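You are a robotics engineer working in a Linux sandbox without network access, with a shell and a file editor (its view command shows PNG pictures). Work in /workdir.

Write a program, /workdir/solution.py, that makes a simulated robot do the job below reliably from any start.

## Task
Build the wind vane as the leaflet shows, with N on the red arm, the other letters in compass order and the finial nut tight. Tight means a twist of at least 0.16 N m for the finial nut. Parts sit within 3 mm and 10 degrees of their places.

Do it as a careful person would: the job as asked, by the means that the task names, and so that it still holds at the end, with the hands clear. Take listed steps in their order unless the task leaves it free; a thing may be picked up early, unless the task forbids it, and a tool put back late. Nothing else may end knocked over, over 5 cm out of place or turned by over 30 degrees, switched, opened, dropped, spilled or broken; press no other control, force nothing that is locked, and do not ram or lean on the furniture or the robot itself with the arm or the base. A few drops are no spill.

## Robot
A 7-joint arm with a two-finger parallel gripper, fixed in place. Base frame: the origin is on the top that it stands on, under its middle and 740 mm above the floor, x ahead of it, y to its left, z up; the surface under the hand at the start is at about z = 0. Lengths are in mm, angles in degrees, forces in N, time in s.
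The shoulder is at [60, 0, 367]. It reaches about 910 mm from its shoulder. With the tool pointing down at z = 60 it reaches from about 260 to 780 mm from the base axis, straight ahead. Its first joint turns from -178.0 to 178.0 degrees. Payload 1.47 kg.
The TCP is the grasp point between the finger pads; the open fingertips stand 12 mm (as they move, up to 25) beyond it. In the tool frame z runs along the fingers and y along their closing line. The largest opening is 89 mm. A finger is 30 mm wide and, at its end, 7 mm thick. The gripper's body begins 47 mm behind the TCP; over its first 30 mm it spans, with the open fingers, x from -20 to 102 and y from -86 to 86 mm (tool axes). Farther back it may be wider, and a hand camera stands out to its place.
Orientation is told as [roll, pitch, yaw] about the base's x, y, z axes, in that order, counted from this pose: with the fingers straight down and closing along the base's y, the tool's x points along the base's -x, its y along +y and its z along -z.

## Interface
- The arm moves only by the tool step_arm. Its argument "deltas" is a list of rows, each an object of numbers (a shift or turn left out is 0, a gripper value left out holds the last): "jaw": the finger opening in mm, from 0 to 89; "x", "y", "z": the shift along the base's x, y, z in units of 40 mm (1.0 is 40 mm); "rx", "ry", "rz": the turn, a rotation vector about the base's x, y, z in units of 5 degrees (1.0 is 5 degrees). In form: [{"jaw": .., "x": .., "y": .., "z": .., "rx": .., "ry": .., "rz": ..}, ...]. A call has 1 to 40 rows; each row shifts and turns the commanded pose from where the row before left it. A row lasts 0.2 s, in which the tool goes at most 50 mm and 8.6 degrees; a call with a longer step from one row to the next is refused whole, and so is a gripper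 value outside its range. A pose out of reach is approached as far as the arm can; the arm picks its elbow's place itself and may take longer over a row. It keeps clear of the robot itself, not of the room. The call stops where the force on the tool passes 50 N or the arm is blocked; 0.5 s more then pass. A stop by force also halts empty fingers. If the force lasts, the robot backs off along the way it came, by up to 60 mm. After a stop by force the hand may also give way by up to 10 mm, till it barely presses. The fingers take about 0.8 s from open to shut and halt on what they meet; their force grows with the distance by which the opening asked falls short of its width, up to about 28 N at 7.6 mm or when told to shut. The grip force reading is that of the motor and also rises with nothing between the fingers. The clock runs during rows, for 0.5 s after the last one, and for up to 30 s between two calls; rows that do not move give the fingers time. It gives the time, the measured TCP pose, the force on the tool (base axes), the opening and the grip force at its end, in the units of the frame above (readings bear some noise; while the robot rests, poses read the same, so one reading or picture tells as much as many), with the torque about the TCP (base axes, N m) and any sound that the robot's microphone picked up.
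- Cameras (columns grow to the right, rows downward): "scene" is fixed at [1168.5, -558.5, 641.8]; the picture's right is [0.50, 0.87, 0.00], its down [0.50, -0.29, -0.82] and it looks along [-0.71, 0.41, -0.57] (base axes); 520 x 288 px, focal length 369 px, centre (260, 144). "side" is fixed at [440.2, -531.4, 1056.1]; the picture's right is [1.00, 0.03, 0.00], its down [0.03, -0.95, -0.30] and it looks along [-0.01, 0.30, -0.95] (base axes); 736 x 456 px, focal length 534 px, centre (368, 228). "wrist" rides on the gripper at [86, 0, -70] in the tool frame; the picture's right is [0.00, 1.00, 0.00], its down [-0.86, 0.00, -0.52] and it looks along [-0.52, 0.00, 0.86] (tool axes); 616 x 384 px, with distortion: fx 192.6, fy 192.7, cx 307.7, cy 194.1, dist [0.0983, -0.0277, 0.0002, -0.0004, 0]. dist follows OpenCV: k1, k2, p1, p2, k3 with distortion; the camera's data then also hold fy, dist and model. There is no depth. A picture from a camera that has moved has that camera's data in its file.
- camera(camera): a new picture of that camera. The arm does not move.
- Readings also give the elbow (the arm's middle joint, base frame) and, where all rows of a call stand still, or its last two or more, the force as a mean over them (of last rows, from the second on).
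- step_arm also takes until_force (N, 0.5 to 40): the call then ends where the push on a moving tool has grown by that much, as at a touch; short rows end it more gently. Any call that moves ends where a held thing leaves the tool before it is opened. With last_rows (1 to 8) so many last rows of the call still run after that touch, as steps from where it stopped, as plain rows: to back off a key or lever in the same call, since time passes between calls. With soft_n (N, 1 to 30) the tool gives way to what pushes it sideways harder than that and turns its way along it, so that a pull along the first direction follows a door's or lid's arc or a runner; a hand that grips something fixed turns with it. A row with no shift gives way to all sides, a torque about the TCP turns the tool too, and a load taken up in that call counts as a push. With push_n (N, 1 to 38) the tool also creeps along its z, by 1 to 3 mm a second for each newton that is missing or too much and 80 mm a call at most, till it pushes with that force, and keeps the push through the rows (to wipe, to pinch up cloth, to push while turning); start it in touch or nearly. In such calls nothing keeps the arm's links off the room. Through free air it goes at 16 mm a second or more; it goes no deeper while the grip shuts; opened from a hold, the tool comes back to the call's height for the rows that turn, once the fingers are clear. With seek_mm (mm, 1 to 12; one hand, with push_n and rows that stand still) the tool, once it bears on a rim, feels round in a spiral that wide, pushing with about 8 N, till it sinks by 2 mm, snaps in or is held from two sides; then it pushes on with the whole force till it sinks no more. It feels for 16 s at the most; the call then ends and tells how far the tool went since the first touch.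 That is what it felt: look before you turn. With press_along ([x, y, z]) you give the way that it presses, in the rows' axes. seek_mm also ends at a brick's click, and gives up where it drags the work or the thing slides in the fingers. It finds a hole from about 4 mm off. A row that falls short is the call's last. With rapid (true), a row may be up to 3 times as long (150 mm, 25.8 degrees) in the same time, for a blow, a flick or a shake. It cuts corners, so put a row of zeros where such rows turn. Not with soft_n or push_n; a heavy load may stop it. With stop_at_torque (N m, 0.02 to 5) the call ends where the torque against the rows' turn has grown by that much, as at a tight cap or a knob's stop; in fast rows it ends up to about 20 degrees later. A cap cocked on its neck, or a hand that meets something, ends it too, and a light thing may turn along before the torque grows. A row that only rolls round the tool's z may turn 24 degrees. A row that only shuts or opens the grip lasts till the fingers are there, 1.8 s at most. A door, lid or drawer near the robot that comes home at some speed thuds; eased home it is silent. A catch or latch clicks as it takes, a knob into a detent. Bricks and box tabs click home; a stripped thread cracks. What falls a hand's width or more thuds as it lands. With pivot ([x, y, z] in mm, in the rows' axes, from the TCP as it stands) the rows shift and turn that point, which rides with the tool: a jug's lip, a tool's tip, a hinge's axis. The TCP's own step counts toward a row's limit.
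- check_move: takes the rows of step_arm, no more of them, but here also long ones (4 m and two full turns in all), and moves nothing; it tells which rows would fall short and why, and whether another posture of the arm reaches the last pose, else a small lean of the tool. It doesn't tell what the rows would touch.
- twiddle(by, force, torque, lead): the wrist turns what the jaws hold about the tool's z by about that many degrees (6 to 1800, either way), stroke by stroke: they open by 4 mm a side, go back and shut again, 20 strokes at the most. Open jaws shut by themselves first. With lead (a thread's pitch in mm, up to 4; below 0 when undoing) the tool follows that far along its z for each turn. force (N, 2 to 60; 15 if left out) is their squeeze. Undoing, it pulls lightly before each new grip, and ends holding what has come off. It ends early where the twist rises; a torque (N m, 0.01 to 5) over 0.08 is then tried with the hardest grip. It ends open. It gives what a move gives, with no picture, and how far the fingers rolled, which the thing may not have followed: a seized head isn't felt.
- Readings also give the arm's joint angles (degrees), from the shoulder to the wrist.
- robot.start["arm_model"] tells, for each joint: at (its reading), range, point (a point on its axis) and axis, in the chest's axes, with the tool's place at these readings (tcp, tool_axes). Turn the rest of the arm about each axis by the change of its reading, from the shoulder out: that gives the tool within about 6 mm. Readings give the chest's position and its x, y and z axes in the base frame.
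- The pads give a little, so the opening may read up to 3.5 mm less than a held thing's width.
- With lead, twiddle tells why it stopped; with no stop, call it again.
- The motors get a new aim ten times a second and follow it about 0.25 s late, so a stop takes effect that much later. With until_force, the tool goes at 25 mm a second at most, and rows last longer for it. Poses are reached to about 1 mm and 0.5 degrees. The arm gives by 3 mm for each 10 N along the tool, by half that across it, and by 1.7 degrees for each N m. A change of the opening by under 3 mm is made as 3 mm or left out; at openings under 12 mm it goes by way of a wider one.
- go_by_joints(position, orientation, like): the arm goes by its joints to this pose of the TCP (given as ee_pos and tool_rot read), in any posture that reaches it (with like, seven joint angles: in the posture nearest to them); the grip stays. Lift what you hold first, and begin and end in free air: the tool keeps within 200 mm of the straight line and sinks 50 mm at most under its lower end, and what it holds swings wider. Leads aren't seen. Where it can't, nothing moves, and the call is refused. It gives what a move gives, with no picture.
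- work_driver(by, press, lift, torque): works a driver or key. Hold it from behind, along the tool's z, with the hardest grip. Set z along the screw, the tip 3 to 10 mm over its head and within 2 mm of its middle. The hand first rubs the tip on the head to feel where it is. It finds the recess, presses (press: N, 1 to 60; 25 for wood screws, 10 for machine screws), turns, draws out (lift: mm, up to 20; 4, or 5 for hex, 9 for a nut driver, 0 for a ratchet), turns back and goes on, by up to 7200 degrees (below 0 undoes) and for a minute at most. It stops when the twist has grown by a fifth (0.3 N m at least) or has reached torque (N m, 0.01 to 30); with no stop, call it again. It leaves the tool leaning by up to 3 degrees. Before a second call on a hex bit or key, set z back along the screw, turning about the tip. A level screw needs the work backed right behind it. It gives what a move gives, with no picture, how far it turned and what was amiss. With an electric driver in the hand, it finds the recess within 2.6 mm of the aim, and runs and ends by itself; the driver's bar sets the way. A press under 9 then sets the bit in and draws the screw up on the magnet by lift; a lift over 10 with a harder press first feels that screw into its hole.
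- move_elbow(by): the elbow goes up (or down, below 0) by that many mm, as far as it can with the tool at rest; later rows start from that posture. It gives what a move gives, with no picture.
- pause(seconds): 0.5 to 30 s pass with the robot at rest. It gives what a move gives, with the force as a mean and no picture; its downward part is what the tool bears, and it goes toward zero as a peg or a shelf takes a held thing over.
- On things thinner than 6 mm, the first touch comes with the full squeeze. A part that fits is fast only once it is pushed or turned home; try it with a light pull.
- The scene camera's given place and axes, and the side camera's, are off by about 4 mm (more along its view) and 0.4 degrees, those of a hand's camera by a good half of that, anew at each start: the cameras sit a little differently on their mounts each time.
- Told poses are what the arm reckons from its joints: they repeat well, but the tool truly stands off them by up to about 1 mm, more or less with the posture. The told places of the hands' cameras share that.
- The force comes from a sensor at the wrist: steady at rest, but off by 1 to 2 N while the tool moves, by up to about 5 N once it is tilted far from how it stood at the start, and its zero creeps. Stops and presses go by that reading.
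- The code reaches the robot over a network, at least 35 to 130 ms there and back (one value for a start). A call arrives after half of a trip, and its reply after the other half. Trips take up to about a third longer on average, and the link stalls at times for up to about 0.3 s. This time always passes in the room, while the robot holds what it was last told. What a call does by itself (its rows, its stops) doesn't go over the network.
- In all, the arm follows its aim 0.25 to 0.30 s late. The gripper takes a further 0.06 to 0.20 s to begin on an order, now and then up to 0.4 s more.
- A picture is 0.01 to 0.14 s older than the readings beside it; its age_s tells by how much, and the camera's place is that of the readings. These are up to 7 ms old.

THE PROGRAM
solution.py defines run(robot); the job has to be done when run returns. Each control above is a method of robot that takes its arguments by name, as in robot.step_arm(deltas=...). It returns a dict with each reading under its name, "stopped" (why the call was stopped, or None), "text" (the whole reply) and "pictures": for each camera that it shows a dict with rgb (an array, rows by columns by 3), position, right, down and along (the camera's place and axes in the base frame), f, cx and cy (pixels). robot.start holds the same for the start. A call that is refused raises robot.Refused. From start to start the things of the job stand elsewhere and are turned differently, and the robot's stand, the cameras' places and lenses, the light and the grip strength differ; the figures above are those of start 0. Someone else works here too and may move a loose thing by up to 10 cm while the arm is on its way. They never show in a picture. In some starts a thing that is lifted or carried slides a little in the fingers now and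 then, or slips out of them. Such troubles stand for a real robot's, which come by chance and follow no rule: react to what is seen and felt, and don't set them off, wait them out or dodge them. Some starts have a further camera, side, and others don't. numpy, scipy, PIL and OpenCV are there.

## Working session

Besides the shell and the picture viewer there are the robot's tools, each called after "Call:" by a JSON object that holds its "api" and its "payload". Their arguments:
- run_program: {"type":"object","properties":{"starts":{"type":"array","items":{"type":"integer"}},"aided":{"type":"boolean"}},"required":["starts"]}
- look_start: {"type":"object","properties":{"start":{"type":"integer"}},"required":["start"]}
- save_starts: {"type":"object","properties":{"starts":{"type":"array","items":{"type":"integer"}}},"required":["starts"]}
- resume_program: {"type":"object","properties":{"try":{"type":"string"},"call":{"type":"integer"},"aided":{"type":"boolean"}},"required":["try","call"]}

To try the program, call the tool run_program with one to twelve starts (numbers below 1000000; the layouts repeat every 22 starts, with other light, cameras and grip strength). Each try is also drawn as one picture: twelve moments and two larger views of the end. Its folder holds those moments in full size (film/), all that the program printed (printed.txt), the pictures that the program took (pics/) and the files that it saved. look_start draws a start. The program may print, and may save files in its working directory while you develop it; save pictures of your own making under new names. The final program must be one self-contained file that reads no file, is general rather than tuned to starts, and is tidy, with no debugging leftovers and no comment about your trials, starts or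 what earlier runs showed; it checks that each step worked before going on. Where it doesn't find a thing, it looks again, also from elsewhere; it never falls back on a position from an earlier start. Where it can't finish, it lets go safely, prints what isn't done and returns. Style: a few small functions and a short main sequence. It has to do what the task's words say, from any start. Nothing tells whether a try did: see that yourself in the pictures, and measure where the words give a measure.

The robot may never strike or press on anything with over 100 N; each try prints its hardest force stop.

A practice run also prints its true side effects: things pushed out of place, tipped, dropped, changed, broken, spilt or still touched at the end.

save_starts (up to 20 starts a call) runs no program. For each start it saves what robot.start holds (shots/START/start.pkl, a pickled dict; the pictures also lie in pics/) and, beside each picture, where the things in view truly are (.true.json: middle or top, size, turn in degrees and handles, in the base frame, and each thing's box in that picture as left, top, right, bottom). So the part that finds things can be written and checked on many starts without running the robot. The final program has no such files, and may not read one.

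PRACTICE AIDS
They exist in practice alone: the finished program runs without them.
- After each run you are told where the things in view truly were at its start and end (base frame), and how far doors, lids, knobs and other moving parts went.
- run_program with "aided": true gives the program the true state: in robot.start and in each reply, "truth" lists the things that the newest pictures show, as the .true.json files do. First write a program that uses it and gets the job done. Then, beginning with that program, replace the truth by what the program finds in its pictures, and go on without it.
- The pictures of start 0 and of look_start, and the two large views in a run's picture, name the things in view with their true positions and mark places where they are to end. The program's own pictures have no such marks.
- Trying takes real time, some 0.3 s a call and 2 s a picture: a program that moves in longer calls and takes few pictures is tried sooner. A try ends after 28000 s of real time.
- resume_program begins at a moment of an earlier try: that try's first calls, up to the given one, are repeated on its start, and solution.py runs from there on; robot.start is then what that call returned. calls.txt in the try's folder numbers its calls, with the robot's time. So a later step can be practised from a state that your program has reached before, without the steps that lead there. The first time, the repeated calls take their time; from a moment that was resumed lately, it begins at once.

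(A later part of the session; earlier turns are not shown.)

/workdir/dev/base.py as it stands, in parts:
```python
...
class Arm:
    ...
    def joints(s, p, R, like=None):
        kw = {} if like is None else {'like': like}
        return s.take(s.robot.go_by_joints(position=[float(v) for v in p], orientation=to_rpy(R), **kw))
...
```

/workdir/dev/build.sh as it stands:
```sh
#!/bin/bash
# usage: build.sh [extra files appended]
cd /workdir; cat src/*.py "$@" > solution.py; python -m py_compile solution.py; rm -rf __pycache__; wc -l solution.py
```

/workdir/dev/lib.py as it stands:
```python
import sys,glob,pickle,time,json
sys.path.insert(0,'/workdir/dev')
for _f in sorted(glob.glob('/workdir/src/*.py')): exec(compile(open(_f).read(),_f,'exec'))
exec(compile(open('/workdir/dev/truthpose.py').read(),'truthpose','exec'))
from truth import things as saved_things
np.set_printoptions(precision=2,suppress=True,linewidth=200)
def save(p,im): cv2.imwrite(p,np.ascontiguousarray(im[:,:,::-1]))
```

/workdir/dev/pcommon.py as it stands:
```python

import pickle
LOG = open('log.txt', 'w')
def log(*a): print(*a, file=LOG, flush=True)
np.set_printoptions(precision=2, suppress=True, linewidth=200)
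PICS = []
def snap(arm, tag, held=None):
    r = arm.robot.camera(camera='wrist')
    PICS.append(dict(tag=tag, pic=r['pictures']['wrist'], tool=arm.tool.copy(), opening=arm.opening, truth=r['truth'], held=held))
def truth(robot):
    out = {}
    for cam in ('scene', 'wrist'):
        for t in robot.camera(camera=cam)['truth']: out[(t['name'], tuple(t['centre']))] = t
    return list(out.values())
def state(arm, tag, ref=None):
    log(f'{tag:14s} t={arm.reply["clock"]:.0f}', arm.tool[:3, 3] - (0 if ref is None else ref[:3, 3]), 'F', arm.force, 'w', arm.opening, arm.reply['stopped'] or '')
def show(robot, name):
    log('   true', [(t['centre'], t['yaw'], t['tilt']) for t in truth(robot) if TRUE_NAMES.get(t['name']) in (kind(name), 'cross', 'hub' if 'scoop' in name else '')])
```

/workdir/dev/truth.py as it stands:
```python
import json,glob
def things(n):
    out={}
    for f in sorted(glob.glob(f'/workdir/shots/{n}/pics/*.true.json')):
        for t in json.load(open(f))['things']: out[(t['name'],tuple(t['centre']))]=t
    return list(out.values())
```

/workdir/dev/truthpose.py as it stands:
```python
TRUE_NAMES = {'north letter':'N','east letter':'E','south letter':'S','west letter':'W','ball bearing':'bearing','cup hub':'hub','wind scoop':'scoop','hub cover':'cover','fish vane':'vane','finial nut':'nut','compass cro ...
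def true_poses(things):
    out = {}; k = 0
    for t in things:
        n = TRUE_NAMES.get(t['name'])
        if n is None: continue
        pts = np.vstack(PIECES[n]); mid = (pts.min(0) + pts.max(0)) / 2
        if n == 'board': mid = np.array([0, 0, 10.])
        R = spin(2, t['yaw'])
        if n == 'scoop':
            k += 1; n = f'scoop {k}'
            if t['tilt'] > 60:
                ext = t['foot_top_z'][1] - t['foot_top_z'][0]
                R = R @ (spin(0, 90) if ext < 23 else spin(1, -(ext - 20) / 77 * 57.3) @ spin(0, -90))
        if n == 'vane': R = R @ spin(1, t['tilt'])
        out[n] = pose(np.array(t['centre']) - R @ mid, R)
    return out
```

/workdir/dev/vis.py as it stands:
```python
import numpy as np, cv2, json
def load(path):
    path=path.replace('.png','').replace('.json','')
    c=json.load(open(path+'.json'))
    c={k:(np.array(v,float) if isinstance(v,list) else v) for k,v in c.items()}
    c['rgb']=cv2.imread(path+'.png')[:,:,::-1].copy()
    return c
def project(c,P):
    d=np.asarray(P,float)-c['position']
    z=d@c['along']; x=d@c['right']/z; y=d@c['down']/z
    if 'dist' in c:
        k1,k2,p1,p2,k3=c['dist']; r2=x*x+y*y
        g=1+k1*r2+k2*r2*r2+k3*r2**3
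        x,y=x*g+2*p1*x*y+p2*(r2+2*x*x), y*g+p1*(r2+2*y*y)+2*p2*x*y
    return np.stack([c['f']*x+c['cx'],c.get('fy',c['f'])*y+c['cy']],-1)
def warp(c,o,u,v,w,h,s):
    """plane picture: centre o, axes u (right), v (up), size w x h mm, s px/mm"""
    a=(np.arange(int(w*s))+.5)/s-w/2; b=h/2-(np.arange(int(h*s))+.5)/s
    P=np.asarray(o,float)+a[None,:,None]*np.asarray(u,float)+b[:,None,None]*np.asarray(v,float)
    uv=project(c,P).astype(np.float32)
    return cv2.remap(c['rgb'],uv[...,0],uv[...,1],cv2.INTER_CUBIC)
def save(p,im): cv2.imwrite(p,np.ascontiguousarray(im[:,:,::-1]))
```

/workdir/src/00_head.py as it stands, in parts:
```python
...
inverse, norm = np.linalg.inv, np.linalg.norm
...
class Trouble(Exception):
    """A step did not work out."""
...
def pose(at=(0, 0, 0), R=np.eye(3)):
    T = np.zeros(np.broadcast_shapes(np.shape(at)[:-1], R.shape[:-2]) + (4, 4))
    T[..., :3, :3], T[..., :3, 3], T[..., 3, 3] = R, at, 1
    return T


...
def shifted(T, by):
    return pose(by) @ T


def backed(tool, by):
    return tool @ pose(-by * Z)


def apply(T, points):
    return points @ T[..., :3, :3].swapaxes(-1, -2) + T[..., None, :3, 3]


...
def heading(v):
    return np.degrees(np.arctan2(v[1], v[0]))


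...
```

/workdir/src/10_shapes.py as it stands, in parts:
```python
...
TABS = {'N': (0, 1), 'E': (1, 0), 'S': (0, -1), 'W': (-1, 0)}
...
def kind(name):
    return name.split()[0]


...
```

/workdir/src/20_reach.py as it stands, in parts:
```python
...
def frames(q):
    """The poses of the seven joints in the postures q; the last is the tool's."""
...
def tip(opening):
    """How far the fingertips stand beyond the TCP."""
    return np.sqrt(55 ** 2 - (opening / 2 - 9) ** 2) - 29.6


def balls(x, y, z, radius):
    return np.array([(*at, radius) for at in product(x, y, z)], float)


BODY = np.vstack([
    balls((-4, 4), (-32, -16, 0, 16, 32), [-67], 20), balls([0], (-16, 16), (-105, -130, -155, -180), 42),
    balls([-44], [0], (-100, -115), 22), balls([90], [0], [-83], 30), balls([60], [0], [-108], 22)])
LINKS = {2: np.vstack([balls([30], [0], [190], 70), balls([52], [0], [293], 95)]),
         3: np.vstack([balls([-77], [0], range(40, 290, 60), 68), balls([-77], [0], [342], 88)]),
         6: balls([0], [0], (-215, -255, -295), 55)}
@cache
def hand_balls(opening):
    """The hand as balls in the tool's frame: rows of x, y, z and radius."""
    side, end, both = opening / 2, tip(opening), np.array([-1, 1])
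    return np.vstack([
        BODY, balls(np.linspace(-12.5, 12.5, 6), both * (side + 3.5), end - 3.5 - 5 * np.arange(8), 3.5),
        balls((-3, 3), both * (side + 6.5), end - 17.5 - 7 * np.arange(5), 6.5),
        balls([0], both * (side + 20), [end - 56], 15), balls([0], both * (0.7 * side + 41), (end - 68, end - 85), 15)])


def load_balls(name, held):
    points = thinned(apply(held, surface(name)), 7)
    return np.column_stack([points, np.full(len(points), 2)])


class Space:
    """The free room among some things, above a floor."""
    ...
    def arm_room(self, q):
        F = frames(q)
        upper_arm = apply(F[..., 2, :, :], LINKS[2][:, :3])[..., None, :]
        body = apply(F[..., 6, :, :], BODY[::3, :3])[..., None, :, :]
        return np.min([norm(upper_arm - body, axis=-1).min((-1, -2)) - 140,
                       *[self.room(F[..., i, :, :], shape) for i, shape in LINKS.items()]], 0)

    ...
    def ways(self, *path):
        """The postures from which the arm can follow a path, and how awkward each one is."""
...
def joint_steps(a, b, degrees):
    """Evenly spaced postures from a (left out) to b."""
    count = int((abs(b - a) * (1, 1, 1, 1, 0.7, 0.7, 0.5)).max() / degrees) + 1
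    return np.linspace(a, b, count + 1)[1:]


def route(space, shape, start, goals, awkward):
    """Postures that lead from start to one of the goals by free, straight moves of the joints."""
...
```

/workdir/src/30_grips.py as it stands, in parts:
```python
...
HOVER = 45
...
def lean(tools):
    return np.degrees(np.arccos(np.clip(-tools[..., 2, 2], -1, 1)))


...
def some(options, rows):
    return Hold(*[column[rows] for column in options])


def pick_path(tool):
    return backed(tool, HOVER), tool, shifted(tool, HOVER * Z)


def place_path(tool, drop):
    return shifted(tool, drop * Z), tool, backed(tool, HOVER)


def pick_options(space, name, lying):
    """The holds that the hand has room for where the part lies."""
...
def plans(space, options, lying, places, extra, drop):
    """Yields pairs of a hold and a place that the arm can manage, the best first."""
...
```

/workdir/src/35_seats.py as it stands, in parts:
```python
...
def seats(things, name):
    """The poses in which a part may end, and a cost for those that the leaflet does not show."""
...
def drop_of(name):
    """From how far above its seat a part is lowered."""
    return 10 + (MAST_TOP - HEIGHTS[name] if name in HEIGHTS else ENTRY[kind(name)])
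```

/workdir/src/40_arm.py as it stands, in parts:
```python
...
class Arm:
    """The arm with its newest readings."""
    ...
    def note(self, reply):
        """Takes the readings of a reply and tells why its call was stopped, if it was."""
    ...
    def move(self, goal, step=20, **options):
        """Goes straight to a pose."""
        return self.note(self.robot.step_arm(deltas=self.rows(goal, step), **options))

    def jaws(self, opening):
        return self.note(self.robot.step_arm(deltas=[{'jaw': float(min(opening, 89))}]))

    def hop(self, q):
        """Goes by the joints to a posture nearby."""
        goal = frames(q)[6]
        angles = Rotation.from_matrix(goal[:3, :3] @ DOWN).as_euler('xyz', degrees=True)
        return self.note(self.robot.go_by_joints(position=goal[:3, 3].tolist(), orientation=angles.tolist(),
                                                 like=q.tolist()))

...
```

```bash
cd /workdir; cat > /tmp/s.py <<EOF
exec(open('/workdir/dev/lib.py').read())
q=np.array([-20.4,89.3,24.6,39.7,35.4,11.3,-74.5]); F=frames(q)
print(F[:,:3,3]); print('mast top in frame 3, 4',apply(inverse(F[3]),np.array([[550,-139,150.]])),apply(inverse(F[4]),np.array([[550,-139,150.]])))
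print(apply(F[3],LINKS[3][:,:3]))
print(Space({'cross':pose((550,-139,0))}).arm_room(q))
EOF
python /tmp/s.py; ls runs/017_start12/film | tr '\n' ' '
```

```text
[[  60.      0.    367.  ]
 [  60.      0.    367.  ]
 [  60.      0.    367.  ]
 [ 342.77  -81.84  322.85]
 [ 660.89 -129.47  181.98]
 [ 660.89 -129.47  181.98]
 [ 877.15 -159.     43.97]]
mast top in frame 3, 4 [[ -6.72 -56.07 270.  ]] [[ 25.22 -86.7  -72.5 ]]
[[ 412.47 -122.73  354.46]
 [ 461.69 -124.01  320.18]
 [ 510.92 -125.3   285.9 ]
 [ 560.15 -126.58  251.62]
 [ 609.37 -127.87  217.33]
 [ 660.24 -129.2   181.91]]
20.0
00_147s.png 01_147s.png 02_168s.png 03_168s.png 04_168s.png 05_168s.png 06_179s.png 07_179s.png 08_179s.png 09_179s.png 10_187s.png 11_187s.png 
```

View /workdir/runs/017_start12/film.png

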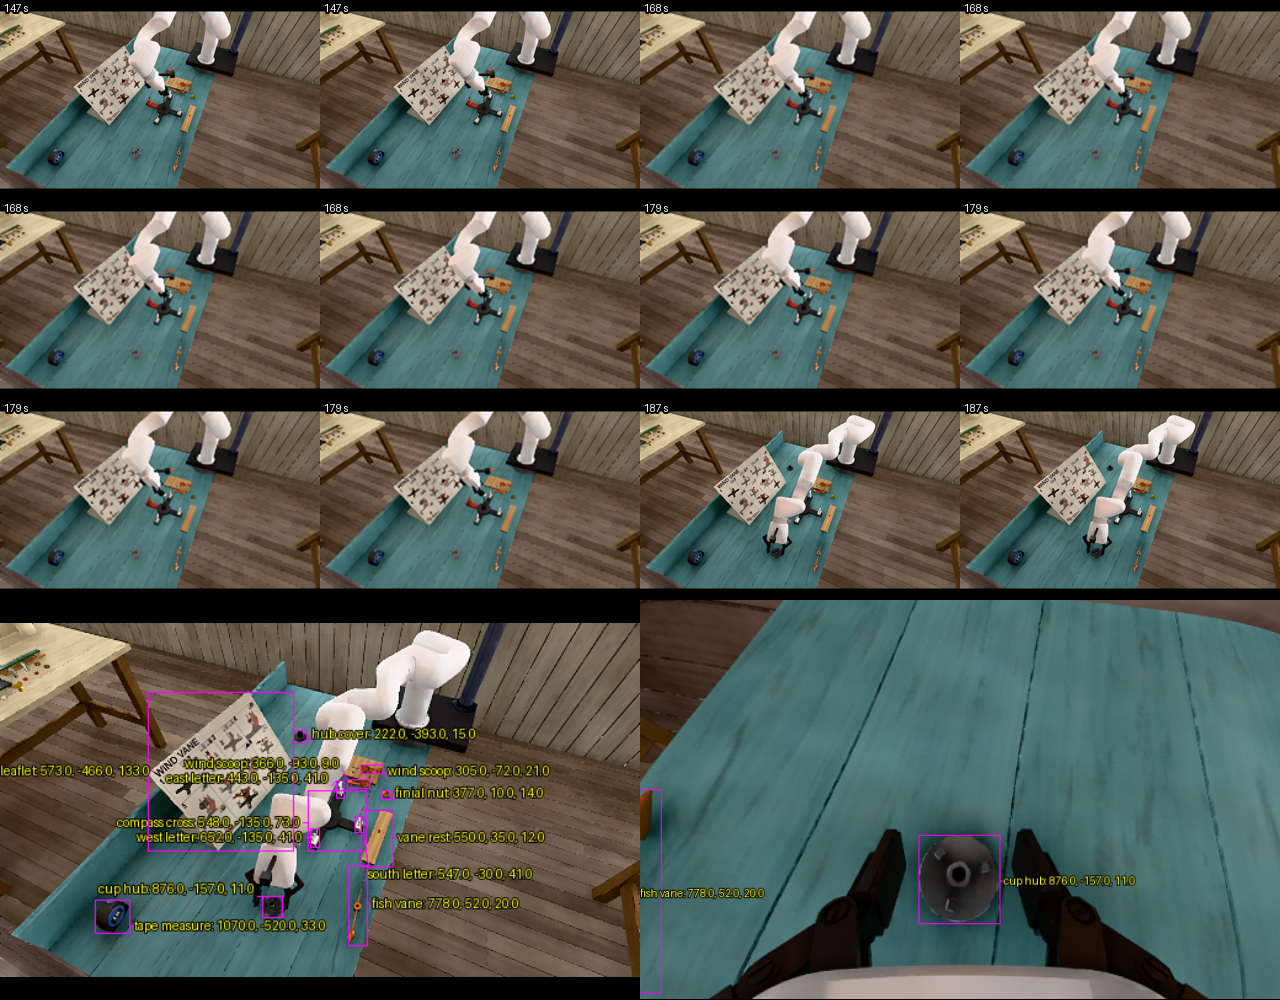

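```bash
cd /workdir
cat > dev/p2.py <<'EOF'
def run(robot):
    arm = Arm(robot); arm.move(shifted(arm.tool, 150 * Z)); out = []
    for q in ([-45, 50, 0, 70, 0, 0, 0], [-45, 50, 0, 70, 90, 0, 0], [-45, 50, 0, 70, -90, 0, 90], [-30, 55, -80, 80, 0, 0, 0], [-30, 55, -80, 80, 90, 0, 0], [-70, 55, 80, 80, 0, 60, 0], [20, 40, -40, 90, 0, 40, 0], [20, 50, 0, 70, 90, 0, 0]):
        q = np.array(q, float)
        try:
            for k in joint_steps(arm.joints, q, 35): arm.hop(k)
        except robot.Refused as e: log('refused', arm.joints, k, e)
        out.append((arm.joints.copy(), arm.opening, robot.camera(camera='side')['pictures']['side'], robot.camera(camera='scene')['pictures']['scene']))
    pickle.dump(out, open('arm.pkl', 'wb'))
EOF
dev/build.sh dev/truthpose.py dev/pcommon.py dev/p2.py; cat > /tmp/s.py <<EOF
exec(open('/workdir/dev/lib.py').read())
for n in range(22):
    T=saved_things(n); th=true_poses(T)
    if 'cross' not in th: continue
    I=inverse(th['cross']); P=np.array([(I@v)[:2,3] for k,v in th.items() if k not in('leaflet','cross')])
    print(n,P.min(0).round(),P.max(0).round(),'leaf',(I@th['leaflet'])[:2,3].round() if 'leaflet' in th else '', 'robot',I[:2,3].round(), round(heading(I[:3,0])), 'tape',[apply(I,np.array([t['centre']]))[0].round() for t in T if 'tape' in t['name']])
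EOF
python /tmp/s.py
```

```text
575 solution.py
0 [-362. -218.] [329. 169.] leaf [-95. 341.] robot [-450.  115.] 0 tape []
1 [-364. -168.] [395. 205.] leaf [-28. 337.] robot [ 450. -135.] 180 tape []
2 [-368. -192.] [337. 161.] leaf  robot [500. 216.] -135 tape []
3 [-254. -205.] [418. 206.] leaf [-18. 334.] robot [ 550. -135.] 180 tape []
4 [-257. -177.] [339. 165.] leaf [-30. 355.] robot [ 549. -135.] 135 tape []
5 [-325. -178.] [402. 171.] leaf  robot [-350.  215.] 0 tape []
6 [-264. -216.] [391. 197.] leaf  robot [-400.  -85.] 45 tape []
7 [-275. -212.] [358. 257.] leaf [ -3. 335.] robot [-450.  215.] -45 tape []
8 [-368. -194.] [336. 206.] leaf [ -2. 346.] robot [-450.  165.] -45 tape []
9 [-287. -224.] [333. 183.] leaf [-26. 339.] robot [550. -35.] 180 tape []
10 [-381. -182.] [379. 175.] leaf  robot [-400.  215.] -45 tape []
11 [-359. -209.] [389. 167.] leaf [134. 299.] robot [-300.  215.] -45 tape []
12 [-326. -215.] [385. 258.] leaf  robot [ 550. -135.] 180 tape []
13 [-233. -225.] [377. 197.] leaf [-21. 352.] robot [550. 165.] -180 tape []
14 [-342. -190.] [317. 297.] leaf  robot [550. -35.] 180 tape []
15 [-340. -192.] [312. 242.] leaf [-93. 338.] robot [550. -35.] 180 tape []
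16 [-330. -173.] [337. 246.] leaf  robot [-450.  215.] -45 tape []
17 [-305. -206.] [335. 306.] leaf  robot [-400.  165.] -45 tape []
18 [-369. -221.] [377. 223.] leaf  robot [-450.  165.] -45 tape []
20 [-413. -198.] [413. 178.] leaf [-81. 322.] robot [ 450. -135.] 180 tape []
21 [-289. -187.] [338. 166.] leaf  robot [-450.  215.] -45 tape []
```

Call:
{"api": "run_program", "payload": {"starts": [0], "aided": true}}

```text
start 0: the program ran to its end; ended at 50 s after 42 calls; force stops 0; side effects: none; picture: runs/018_start0/film.png
truly, at the start (base frame, mm): north letter middle [248.0, -95.0, 27.0], turned -136.0 degrees; east letter middle [208.0, -215.0, 27.0], turned 151.0 degrees; south letter middle [294.0, -231.0, 27.0], turned 45.0 degrees; west letter middle [290.0, 54.0, 27.0], turned 64.0 degrees; ball bearing middle [88.0, -290.0, 5.0], turned -33.0 degrees; cup hub middle [249.0, -26.0, 11.0], turned -86.0 degrees; wind scoop middle [561.0, -293.0, 9.0], turned 103.0 degrees; wind scoop middle [703.0, -302.0, 25.0], turned 78.0 degrees; wind scoop middle [765.0, 49.0, 9.0], turned -12.0 degrees; hub cover middle [643.0, 15.0, 15.0], turned -147.0 degrees; fish vane middle [380.0, -289.0, 32.0], turned 172.0 degrees; finial nut middle [779.0, -233.0, 14.0], turned 165.0 degrees; compass cross middle [450.0, -115.0, 73.0], turned 0.0 degrees; leaflet middle [355.0, 225.0, 133.0], turned 9.0 degrees; cup board middle [655.0, -204.0, 10.0], turned -4.0 degrees; vane rest middle [441.0, -286.0, 12.0], turned -7.0 degrees
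truly, at the end (base frame, mm): north letter middle [248.0, -95.0, 27.0], turned -136.0 degrees; east letter middle [208.0, -215.0, 27.0], turned 151.0 degrees; south letter middle [294.0, -231.0, 27.0], turned 45.0 degrees; west letter middle [290.0, 54.0, 27.0], turned 64.0 degrees; ball bearing middle [88.0, -290.0, 5.0], turned -33.0 degrees; cup hub middle [249.0, -26.0, 11.0], turned -86.0 degrees; wind scoop middle [561.0, -293.0, 9.0], turned 103.0 degrees; wind scoop middle [703.0, -302.0, 25.0], turned 78.0 degrees; wind scoop middle [765.0, 49.0, 9.0], turned -12.0 degrees; hub cover middle [643.0, 15.0, 15.0], turned -147.0 degrees; fish vane middle [380.0, -289.0, 32.0], turned 172.0 degrees; finial nut middle [779.0, -233.0, 14.0], turned 165.0 degrees
```

```bash
cd /workdir; python - <<'EOF'
s=open('src/20_reach.py').read()
a=s.index('LINKS = '); b=s.index('@cache\ndef hand_balls')
s=s[:a]+'''LINKS = {2: np.vstack([balls([0], [0], [190], 68), balls([52], (-35, 35), [293], 70)]),
         3: np.vstack([balls([-77], [0], (40, 90, 140), 65), balls([-30], [-60], (0, 50), 62)]),
         4: np.vstack([balls([0], [0], (-150, -100, -40, 0), 58), balls([0], [-60], (-100, -50, 0), 58)]),
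         6: balls([0], [0], (-215, -255, -295), 55)}


'''+s[b:]
open('src/20_reach.py','w').write(s)
EOF
cat runs/018_start0/log.txt; cat > /tmp/s.py <<EOF
exec(open('/workdir/dev/lib.py').read())
import vis
ims=[]
for q,w,side,scene in pickle.load(open('runs/018_start0/arm.pkl','rb'))[:6]:
    c=side; im=cv2.resize((255*(c['rgb']/255.)**2.0).astype(np.uint8),None,fx=1.3,fy=1.3); F=frames(q)
    for i,sh in list(LINKS.items())+[(6,BODY)]:
        for p,r in zip(apply(F[i],sh[:,:3]),sh[:,3]):
            uv=vis.project(c,p)*1.3; cv2.circle(im,tuple(uv.astype(int)),int(1.3*r*c['f']/((p-c['position'])@c['along'])),{2:(255,0,0),3:(0,200,0),4:(0,0,255),6:(255,0,255)}[i],1,cv2.LINE_AA)
    ims.append(im[:560,:900])
save('dev/m.png',np.vstack([np.hstack(ims[i:i+2]) for i in (0,2,4)]))
EOF
python /tmp/s.py
```

```text
(no output)
```

View /workdir/dev/m.png

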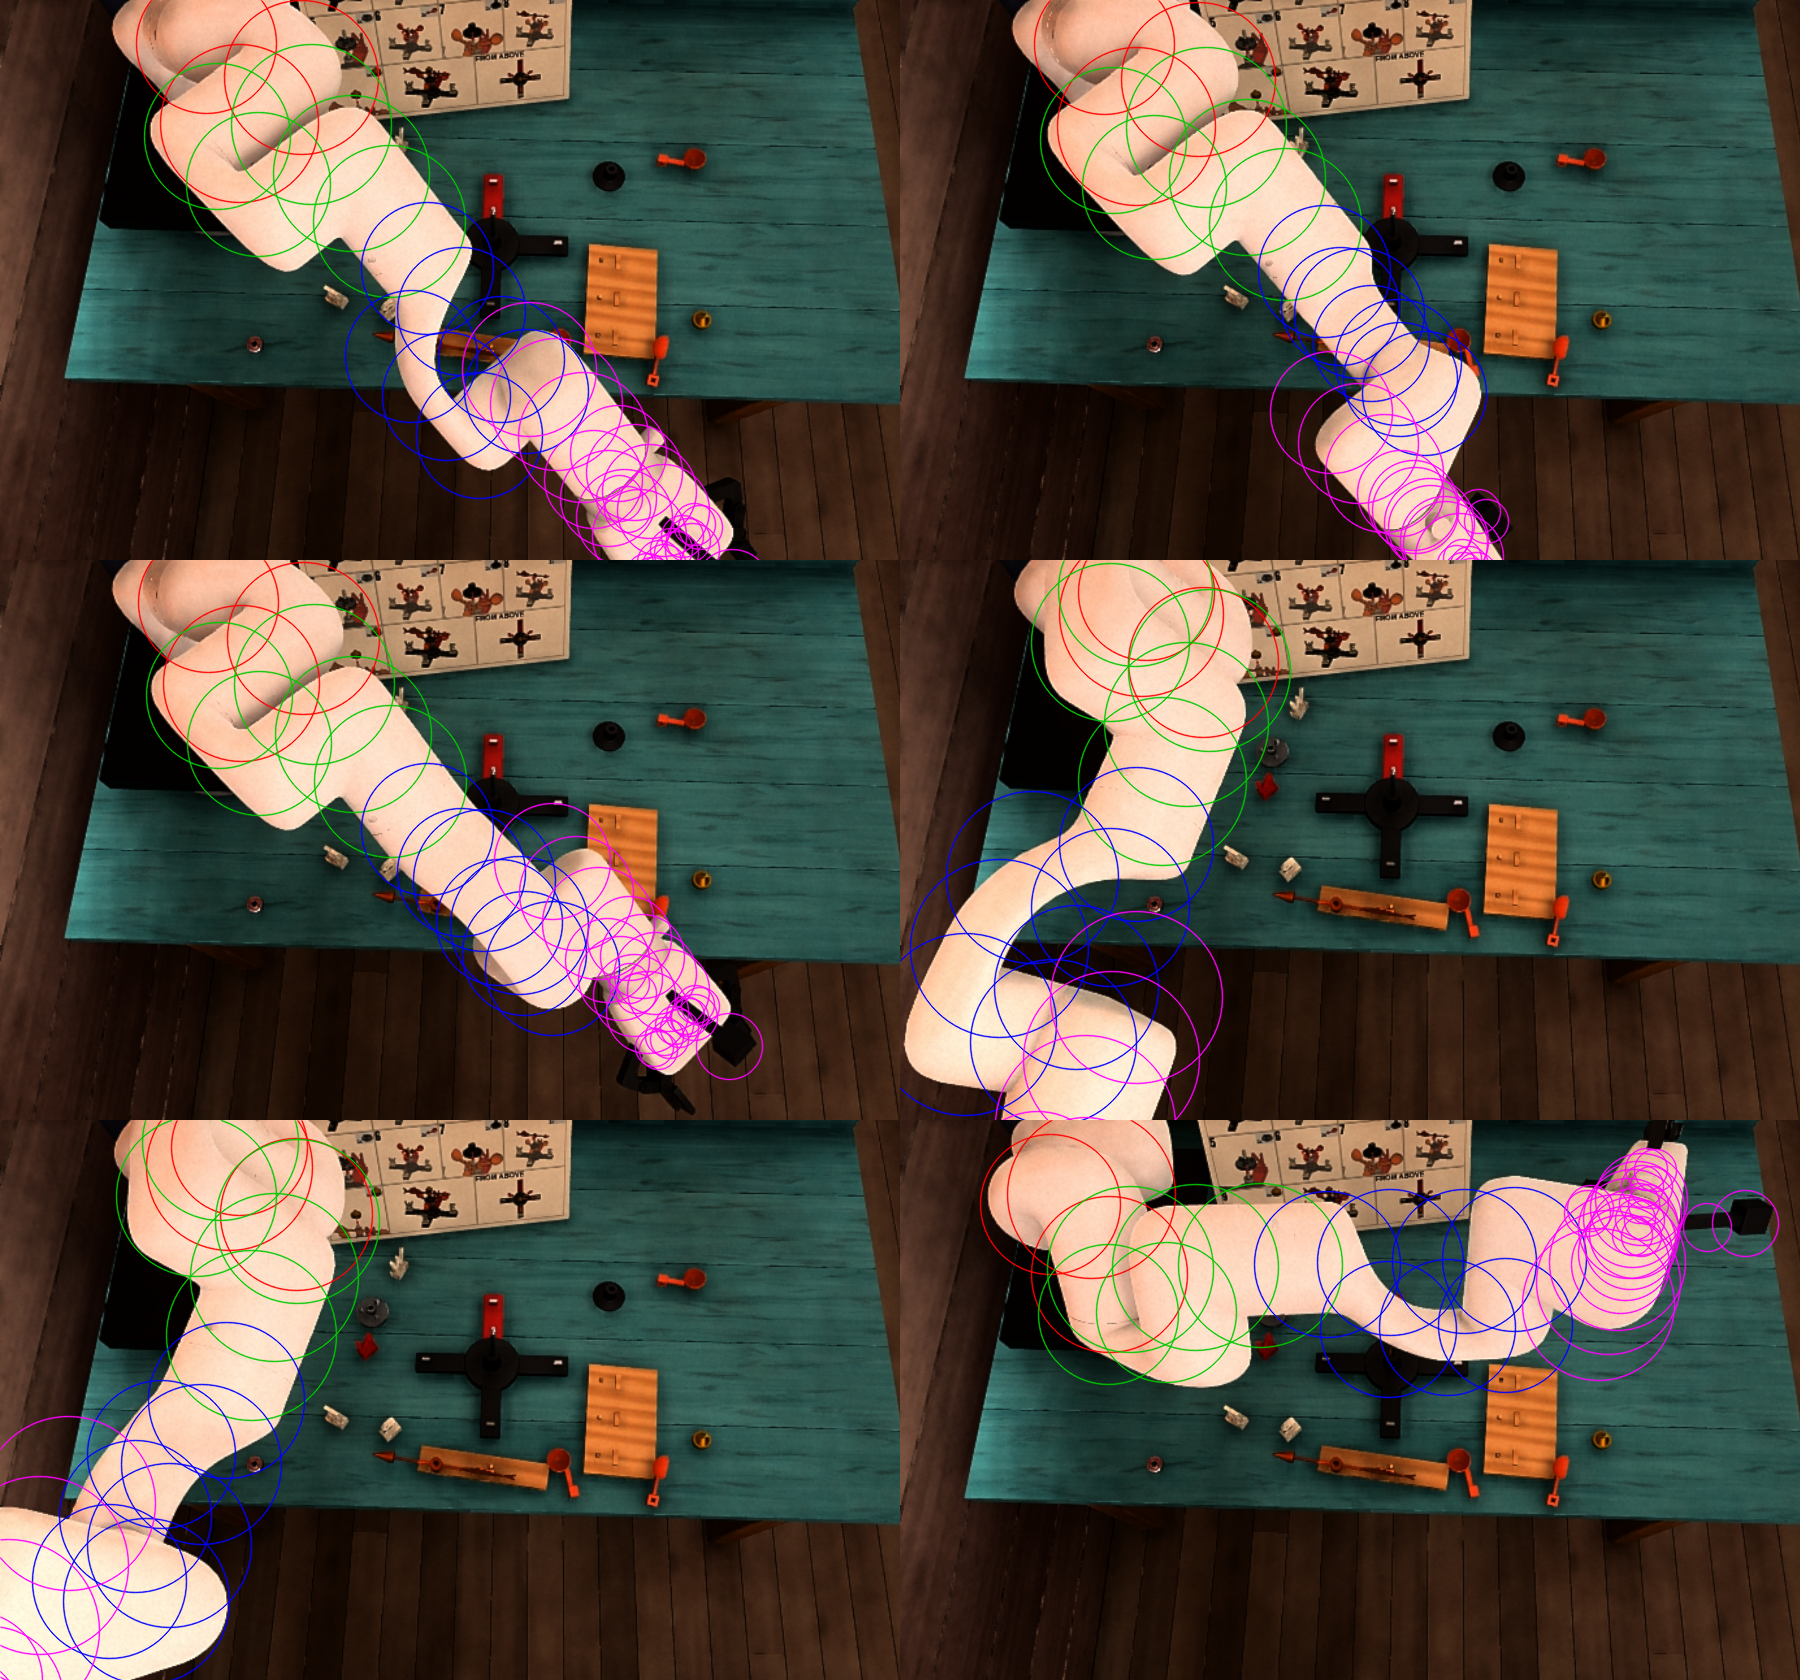

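```bash
cd /workdir; python - <<'EOF'
s=open('src/20_reach.py').read()
a=s.index('LINKS = '); b=s.index('@cache\ndef hand_balls')
s=s[:a]+'''LINKS = {2: np.vstack([balls([0], [0], [190], 68), balls([52], (-35, 35), [293], 70)]),
         3: np.vstack([balls([-77], [0], (40, 90, 140), 58), balls([-30], [-65], (0, 40, 80), 58)]),
         4: np.vstack([balls([0], [0], (-165, -125, -40, 0), 54), balls([0], [-55], (-110, -70, -30, 5), 52)]),
         6: balls([0], [0], (-215, -250, -280), 52)}


'''+s[b:]
open('src/20_reach.py','w').write(s)
EOF
cat > dev/p1.py <<'EOF'
def go(arm, d):
    n = int(norm(d) / 4) + 1
    return arm.note(arm.robot.step_arm(deltas=[dict(zip('xyz', (np.array(d) / 40 / n).tolist()))] * n + [{}, {}]))
def sink(arm, zero, ref, most, fine):
    stuck = 0
    for k in range(60):
        f = arm.force - zero; z = arm.tool[2, 3] - ref[2, 3]
        cap = 2 if z > fine or z < 6 else min(12, z - 4)
        go(arm, (*np.clip(0.15 * f[:2], -1.5, 1.5), -np.clip((most - f[2]) * .4, 0, 2) * cap / 2)); state(arm, '  step', ref)
        stuck = stuck + 1 if z - (arm.tool[2, 3] - ref[2, 3]) < 0.2 and f[2] > most - 3 else 0
        if stuck > 1 or z < -3: break
def travel(arm, space, shape, *path):
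    for attempt in range(4):
        nodes = route(space, shape, arm.joints, *space.ways(*path))
        try:
            for a, b in zip(nodes, nodes[1:]):
                for q in joint_steps(a, b, 45 / (1 + attempt)):
                    stop = arm.hop(q)
                    if stop: raise Trouble(stop)
            return
        except arm.robot.Refused as e:
            log('REFUSED', arm.joints.tolist(), q.round(1).tolist(), frames(np.linspace(arm.joints, q, 5))[:, 6, :3, 3].round().tolist())

def run(robot):
    arm = Arm(robot)
    arm.move(shifted(arm.tool, 150 * Z)); seen = truth(robot)
    for d in ((0, -200, 0), (0, 350, 0)):
        arm.move(shifted(arm.tool, d), 40); seen += truth(robot)
    th = true_poses({(t['name'], tuple(t['centre'])): t for t in seen}.values()); log(list(th))
    for name in ['N', 'E', 'W', 'S', 'bearing', 'hub', 'scoop 1', 'scoop 2', 'scoop 3', 'cover', 'vane', 'nut']:
        now = true_poses(truth(robot))
        for k, T in now.items():
            if kind(k) != 'scoop' and (k in ('cross', 'hub', name) or k not in th): th[k] = T
        if name not in th: continue
        sp = Space({k: v for k, v in th.items() if k != name})
        op = pick_options(sp, name, th[name])
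        if name == 'nut': op = some(op, (op.tool[:, 2, 2] < -.999) & (norm(op.tool[:, :2, 3], axis=1) < .1))
        pl, ex = seats(th, name)
        p = next(plans(sp, op, th[name], pl, ex, drop_of(name)), None) if len(op.cost) else None
        if p is None: log(name, 'NO PLAN'); continue
        g, pt = th[name] @ p.hold.tool, p.place @ p.hold.tool
        log('=====', name, p.hold.width, round(lean(g)), round(lean(pt)))
        path = pick_path(g)
        arm.jaws(p.hold.opening)
        travel(arm, Space(th), hand_balls(p.hold.opening), *path); snap(arm, name + ' hover')
        arm.move(g, 8, until_force=5); snap(arm, name + ' around')
        arm.jaws(0); state(arm, 'shut', g); held = inverse(arm.tool) @ th[name]; held[1, 3] = inverse(p.hold.tool)[1, 3]
        arm.move(path[2], 10); state(arm, 'lift', g); snap(arm, name + ' lifted', held)
        if arm.opening < 2: continue
        pt = p.place @ inverse(held); path = place_path(pt, drop_of(name))
        travel(arm, sp, np.vstack([hand_balls(p.hold.width), load_balls(name, held)]), *path)
        snap(arm, name + ' above', held); show(robot, name)
        stop = arm.move(shifted(path[0], -6 * Z), 3); go(arm, (0, 0, 0)); zero = arm.force.copy(); state(arm, 'near', pt); snap(arm, name + ' near', held)
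        stop = arm.move(shifted(pt, -2 * Z), 4, until_force=2.5); state(arm, 'touch', pt); show(robot, name)
        if name == 'nut':
            for k in range(4):
                arm.note(robot.twiddle(by=360 if k == 0 else 720, force=15, torque=0.22, lead=2)); state(arm, 'twiddle', pt); log(arm.reply['text'][-900:]); show(robot, name)
        elif name == 'bearing':
            for k in range(3): go(arm, (*np.clip(0.15 * (arm.force - zero)[:2], -1.5, 1.5), -1.3)); state(arm, '  start', pt)
            top = (arm.tool @ held)[:3, 3] + 10 * Z
            arm.jaws(38); arm.move(shifted(arm.tool, 14 * Z)); arm.jaws(13)
            corner = np.array([-12.5 * np.sign(arm.tool[2, 0]), 0, tip(13) - 3.5])
            T = pose(top + 3.5 * Z - arm.tool[:3, :3] @ corner, arm.tool[:3, :3]); ref = shifted(T, (58 - top[2]) * Z)
            arm.move(shifted(T, 1 * Z)); go(arm, (0, 0, 0)); state(arm, 'over', ref)
            sink(arm, arm.force.copy(), ref, 38, 82); arm.move(shifted(arm.tool, 18 * Z), 4); arm.jaws(30)
        else:
            if name not in TABS: sink(arm, zero, pt, 10, drop_of(name) - 26)
            show(robot, name)
            arm.jaws(p.hold.opening); state(arm, 'open', pt)
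        arm.move(backed(arm.tool, HOVER), 10, until_force=8); state(arm, 'back', pt); snap(arm, name + ' done'); show(robot, name)
        th[name] = p.place
        pickle.dump(PICS, open('pics.pkl', 'wb'))
EOF
sed -i "s/arm.reply\['stopped'\] or '')/(arm.reply['stopped'] or '')[:70])/" dev/pcommon.py; dev/build.sh dev/truthpose.py dev/pcommon.py dev/p1.py
```

```text
639 solution.py
```

Call:
{"api": "run_program", "payload": {"starts": [5,7,20,18], "aided": true}}

```text
start 5: the program crashed; ended at 170 s after 194 calls; force stops 0; side effects: wv cup0 is still touched; picture: runs/019_start5/film.png
truly, at the start (base frame, mm): north letter middle [25.0, -222.0, 27.0], turned -62.0 degrees; east letter middle [83.0, -278.0, 27.0], turned 91.0 degrees; south letter middle [120.0, -173.0, 27.0], turned 109.0 degrees; west letter middle [95.0, -327.0, 27.0], turned -10.0 degrees; ball bearing middle [261.0, -62.0, 5.0], turned 100.0 degrees; cup hub middle [113.0, -393.0, 11.0], turned 10.0 degrees; wind scoop middle [660.0, -101.0, 9.0], turned -60.0 degrees; wind scoop middle [592.0, -268.0, 21.0], turned 80.0 degrees; wind scoop middle [632.0, -396.0, 9.0], turned -44.0 degrees; hub cover middle [752.0, -44.0, 15.0], turned 125.0 degrees; fish vane middle [320.0, -379.0, 32.0], turned -175.0 degrees; finial nut middle [509.0, -295.0, 14.0], turned -148.0 degrees; vane rest middle [356.0, -381.0, 12.0], turned -3.0 degrees; compass cross middle [350.0, -215.0, 73.0], turned 0.0 degrees
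truly, at the end (base frame, mm): north letter middle [350.0, -110.0, 41.0], turned 0.0 degrees; east letter middle [455.0, -215.0, 41.0], turned 0.0 degrees; south letter middle [349.0, -320.0, 41.0], turned 0.0 degrees; west letter middle [245.0, -215.0, 41.0], turned 0.0 degrees; ball bearing middle [272.0, -138.0, 5.0], turned 97.0 degrees; cup hub middle [350.0, -215.0, 61.0], turned 128.0 degrees; wind scoop middle [659.0, -101.0, 54.0], turned -60.0 degrees; wind scoop middle [592.0, -268.0, 21.0], turned 80.0 degrees; wind scoop middle [632.0, -396.0, 9.0], turned -44.0 degrees; hub cover middle [752.0, -44.0, 15.0], turned 125.0 degrees; fish vane middle [320.0, -379.0, 32.0], turned -175.0 degrees; finial nut middle [509.0, -295.0, 14.0], turned -148.0 degrees; cup board middle [614.0, -277.0, 10.0], turned -5.0 degrees; compass cross middle [350.0, -215.0, 73.0], turned 0.0 degrees; leaflet middle [373.0, 139.0, 133.0], turned -2.0 degrees; vane rest middle [356.0, -381.0, 12.0], turned -3.0 degrees
Traceback (most recent call last):
  File "solution.py", line 618, in run
    travel(arm, sp, np.vstack([hand_balls(p.hold.width), load_balls(name, held)]), *path)
    ~~~~~~^^^^^^^^^^^^^^^^^^^^^^^^^^^^^^^^^^^^^^^^^^^^^^^^^^^^^^^^^^^^^^^^^^^^^^^^^^^^^^^
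  File "solution.py", line 581, in travel
    nodes = route(space, shape, arm.joints, *space.ways(*path))
  File "solution.py", line 338, in route
    mixed = layers[3][0] + RANDOM.random((300, 1)) * (RANDOM.choice(layers[3][1:], 300) - layers[3][0])
                                                      ~~~~~~~~~~~~~^^^^^^^^^^^^^^^^^^^^
  File "numpy/random/_generator.pyx", line 869, in numpy.random._generator.Generator.choice
ValueError: a cannot be empty unless no samples are taken

start 7: the program crashed; ended at 7 s after 11 calls; force stops 0; side effects: none; picture: runs/019_start7/film.png
truly, at the start (base frame, mm): north letter middle [255.0, 147.0, 27.0], turned -179.0 degrees; east letter middle [376.0, 298.0, 27.0], turned -79.0 degrees; south letter middle [452.0, -27.0, 27.0], turned -43.0 degrees; west letter middle [404.0, -86.0, 27.0], turned -59.0 degrees; ball bearing middle [316.0, 101.0, 5.0], turned 65.0 degrees; cup hub middle [291.0, -44.0, 11.0], turned 121.0 degrees; wind scoop middle [598.0, 444.0, 9.0], turned 59.0 degrees; wind scoop middle [655.0, 388.0, 14.0], turned 61.0 degrees; wind scoop middle [695.0, 138.0, 9.0], turned 129.0 degrees; hub cover middle [541.0, 601.0, 15.0], turned -54.0 degrees; fish vane middle [585.0, 52.0, 32.0], turned 45.0 degrees; finial nut middle [550.0, 464.0, 14.0], turned -75.0 degrees; leaflet middle [232.0, 400.0, 133.0], turned 37.0 degrees; compass cross middle [470.0, 166.0, 73.0], turned 45.0 degrees; cup board middle [656.0, 302.0, 10.0], turned 40.0 degrees
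truly, at the end (base frame, mm): north letter middle [255.0, 147.0, 27.0], turned -179.0 degrees; east letter middle [376.0, 298.0, 27.0], turned -79.0 degrees; south letter middle [452.0, -27.0, 27.0], turned -43.0 degrees; west letter middle [404.0, -86.0, 27.0], turned -59.0 degrees; ball bearing middle [316.0, 101.0, 5.0], turned 65.0 degrees; cup hub middle [291.0, -44.0, 11.0], turned 121.0 degrees; wind scoop middle [598.0, 444.0, 9.0], turned 59.0 degrees; wind scoop middle [655.0, 388.0, 14.0], turned 61.0 degrees; wind scoop middle [695.0, 138.0, 9.0], turned 129.0 degrees; hub cover middle [541.0, 601.0, 15.0], turned -54.0 degrees; fish vane middle [585.0, 52.0, 32.0], turned 45.0 degrees; finial nut middle [550.0, 464.0, 14.0], turned -75.0 degrees; leaflet middle [232.0, 400.0, 133.0], turned 37.0 degrees
Traceback (most recent call last):
  File "solution.py", line 605, in run
    pl, ex = seats(th, name)
             ~~~~~^^^^^^^^^^
  File "solution.py", line 468, in seats
    cross = things['cross']
            ~~~~~~^^^^^^^^^
KeyError: 'cross'

start 20: the program crashed; ended at 8 s after 11 calls; force stops 0; side effects: none; picture: runs/019_start20/film.png
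truly, at the start (base frame, mm): north letter middle [634.0, -97.0, 27.0], turned -166.0 degrees; east letter middle [624.0, 44.0, 27.0], turned -6.0 degrees; south letter middle [774.0, -52.0, 27.0], turned -157.0 degrees; west letter middle [863.0, -119.0, 27.0], turned -25.0 degrees; ball bearing middle [652.0, 2.0, 5.0], turned 167.0 degrees; cup hub middle [673.0, -189.0, 11.0], turned 6.0 degrees; wind scoop middle [261.0, 41.0, 9.0], turned -173.0 degrees; wind scoop middle [278.0, -284.0, 9.0], turned -3.0 degrees; wind scoop middle [253.0, 16.0, 9.0], turned -2.0 degrees; hub cover middle [37.0, -313.0, 15.0], turned 74.0 degrees; fish vane middle [472.0, 35.0, 32.0], turned 179.0 degrees; finial nut middle [174.0, -235.0, 14.0], turned 74.0 degrees; leaflet middle [531.0, -456.0, 133.0], turned 177.0 degrees; cup board middle [227.0, -102.0, 10.0], turned -178.0 degrees; compass cross middle [450.0, -135.0, 73.0], turned -180.0 degrees
truly, at the end (base frame, mm): north letter middle [634.0, -97.0, 27.0], turned -166.0 degrees; east letter middle [624.0, 44.0, 27.0], turned -6.0 degrees; south letter middle [774.0, -52.0, 27.0], turned -157.0 degrees; west letter middle [863.0, -119.0, 27.0], turned -25.0 degrees; ball bearing middle [652.0, 2.0, 5.0], turned 167.0 degrees; cup hub middle [673.0, -189.0, 11.0], turned 6.0 degrees; wind scoop middle [261.0, 41.0, 9.0], turned -173.0 degrees; wind scoop middle [278.0, -284.0, 9.0], turned -3.0 degrees; wind scoop middle [253.0, 16.0, 9.0], turned -2.0 degrees; hub cover middle [37.0, -313.0, 15.0], turned 74.0 degrees; fish vane middle [472.0, 35.0, 32.0], turned 179.0 degrees; finial nut middle [174.0, -235.0, 14.0], turned 74.0 degrees
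Traceback (most recent call last):
  File "solution.py", line 605, in run
    pl, ex = seats(th, name)
             ~~~~~^^^^^^^^^^
  File "solution.py", line 468, in seats
    cross = things['cross']
            ~~~~~~^^^^^^^^^
KeyError: 'cross'

start 18: the program ran to its end; ended at 316 s after 331 calls; force stops 0; side effects: none; picture: runs/019_start18/film.png
truly, at the start (base frame, mm): north letter middle [362.0, 22.0, 27.0], turned 89.0 degrees; east letter middle [207.0, 128.0, 27.0], turned 124.0 degrees; south letter middle [440.0, -70.0, 27.0], turned -104.0 degrees; west letter middle [564.0, 18.0, 27.0], turned -120.0 degrees; ball bearing middle [267.0, -152.0, 5.0], turned 5.0 degrees; cup hub middle [241.0, 63.0, 11.0], turned 21.0 degrees; wind scoop middle [684.0, 211.0, 9.0], turned -44.0 degrees; wind scoop middle [745.0, 296.0, 9.0], turned 27.0 degrees; wind scoop middle [570.0, 280.0, 9.0], turned 141.0 degrees; hub cover middle [721.0, 449.0, 15.0], turned 108.0 degrees; fish vane middle [556.0, 82.0, 32.0], turned 45.0 degrees; finial nut middle [451.0, 533.0, 14.0], turned -152.0 degrees; vane rest middle [555.0, 81.0, 12.0], turned 45.0 degrees; compass cross middle [435.0, 202.0, 73.0], turned 45.0 degrees; cup board middle [573.0, 373.0, 10.0], turned 55.0 degrees
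truly, at the end (base frame, mm): north letter middle [361.0, 276.0, 41.0], turned 45.0 degrees; east letter middle [509.0, 276.0, 41.0], turned 45.0 degrees; south letter middle [509.0, 127.0, 41.0], turned 45.0 degrees; west letter middle [360.0, 127.0, 41.0], turned 45.0 degrees; ball bearing middle [435.0, 202.0, 146.0], turned -104.0 degrees; cup hub middle [439.0, 199.0, 162.0], turned -75.0 degrees; wind scoop middle [394.0, 183.0, 179.0], turned -165.0 degrees; wind scoop middle [452.0, 246.0, 177.0], turned 76.0 degrees; wind scoop middle [476.0, 165.0, 167.0], turned -45.0 degrees; hub cover middle [721.0, 449.0, 15.0], turned 108.0 degrees; fish vane middle [556.0, 82.0, 32.0], turned 45.0 degrees; finial nut middle [451.0, 533.0, 14.0], turned -152.0 degrees; compass cross middle [435.0, 202.0, 73.0], turned 45.0 degrees; vane rest middle [555.0, 81.0, 12.0], turned 45.0 degrees; cup board middle [573.0, 373.0, 10.0], turned 55.0 degrees
```

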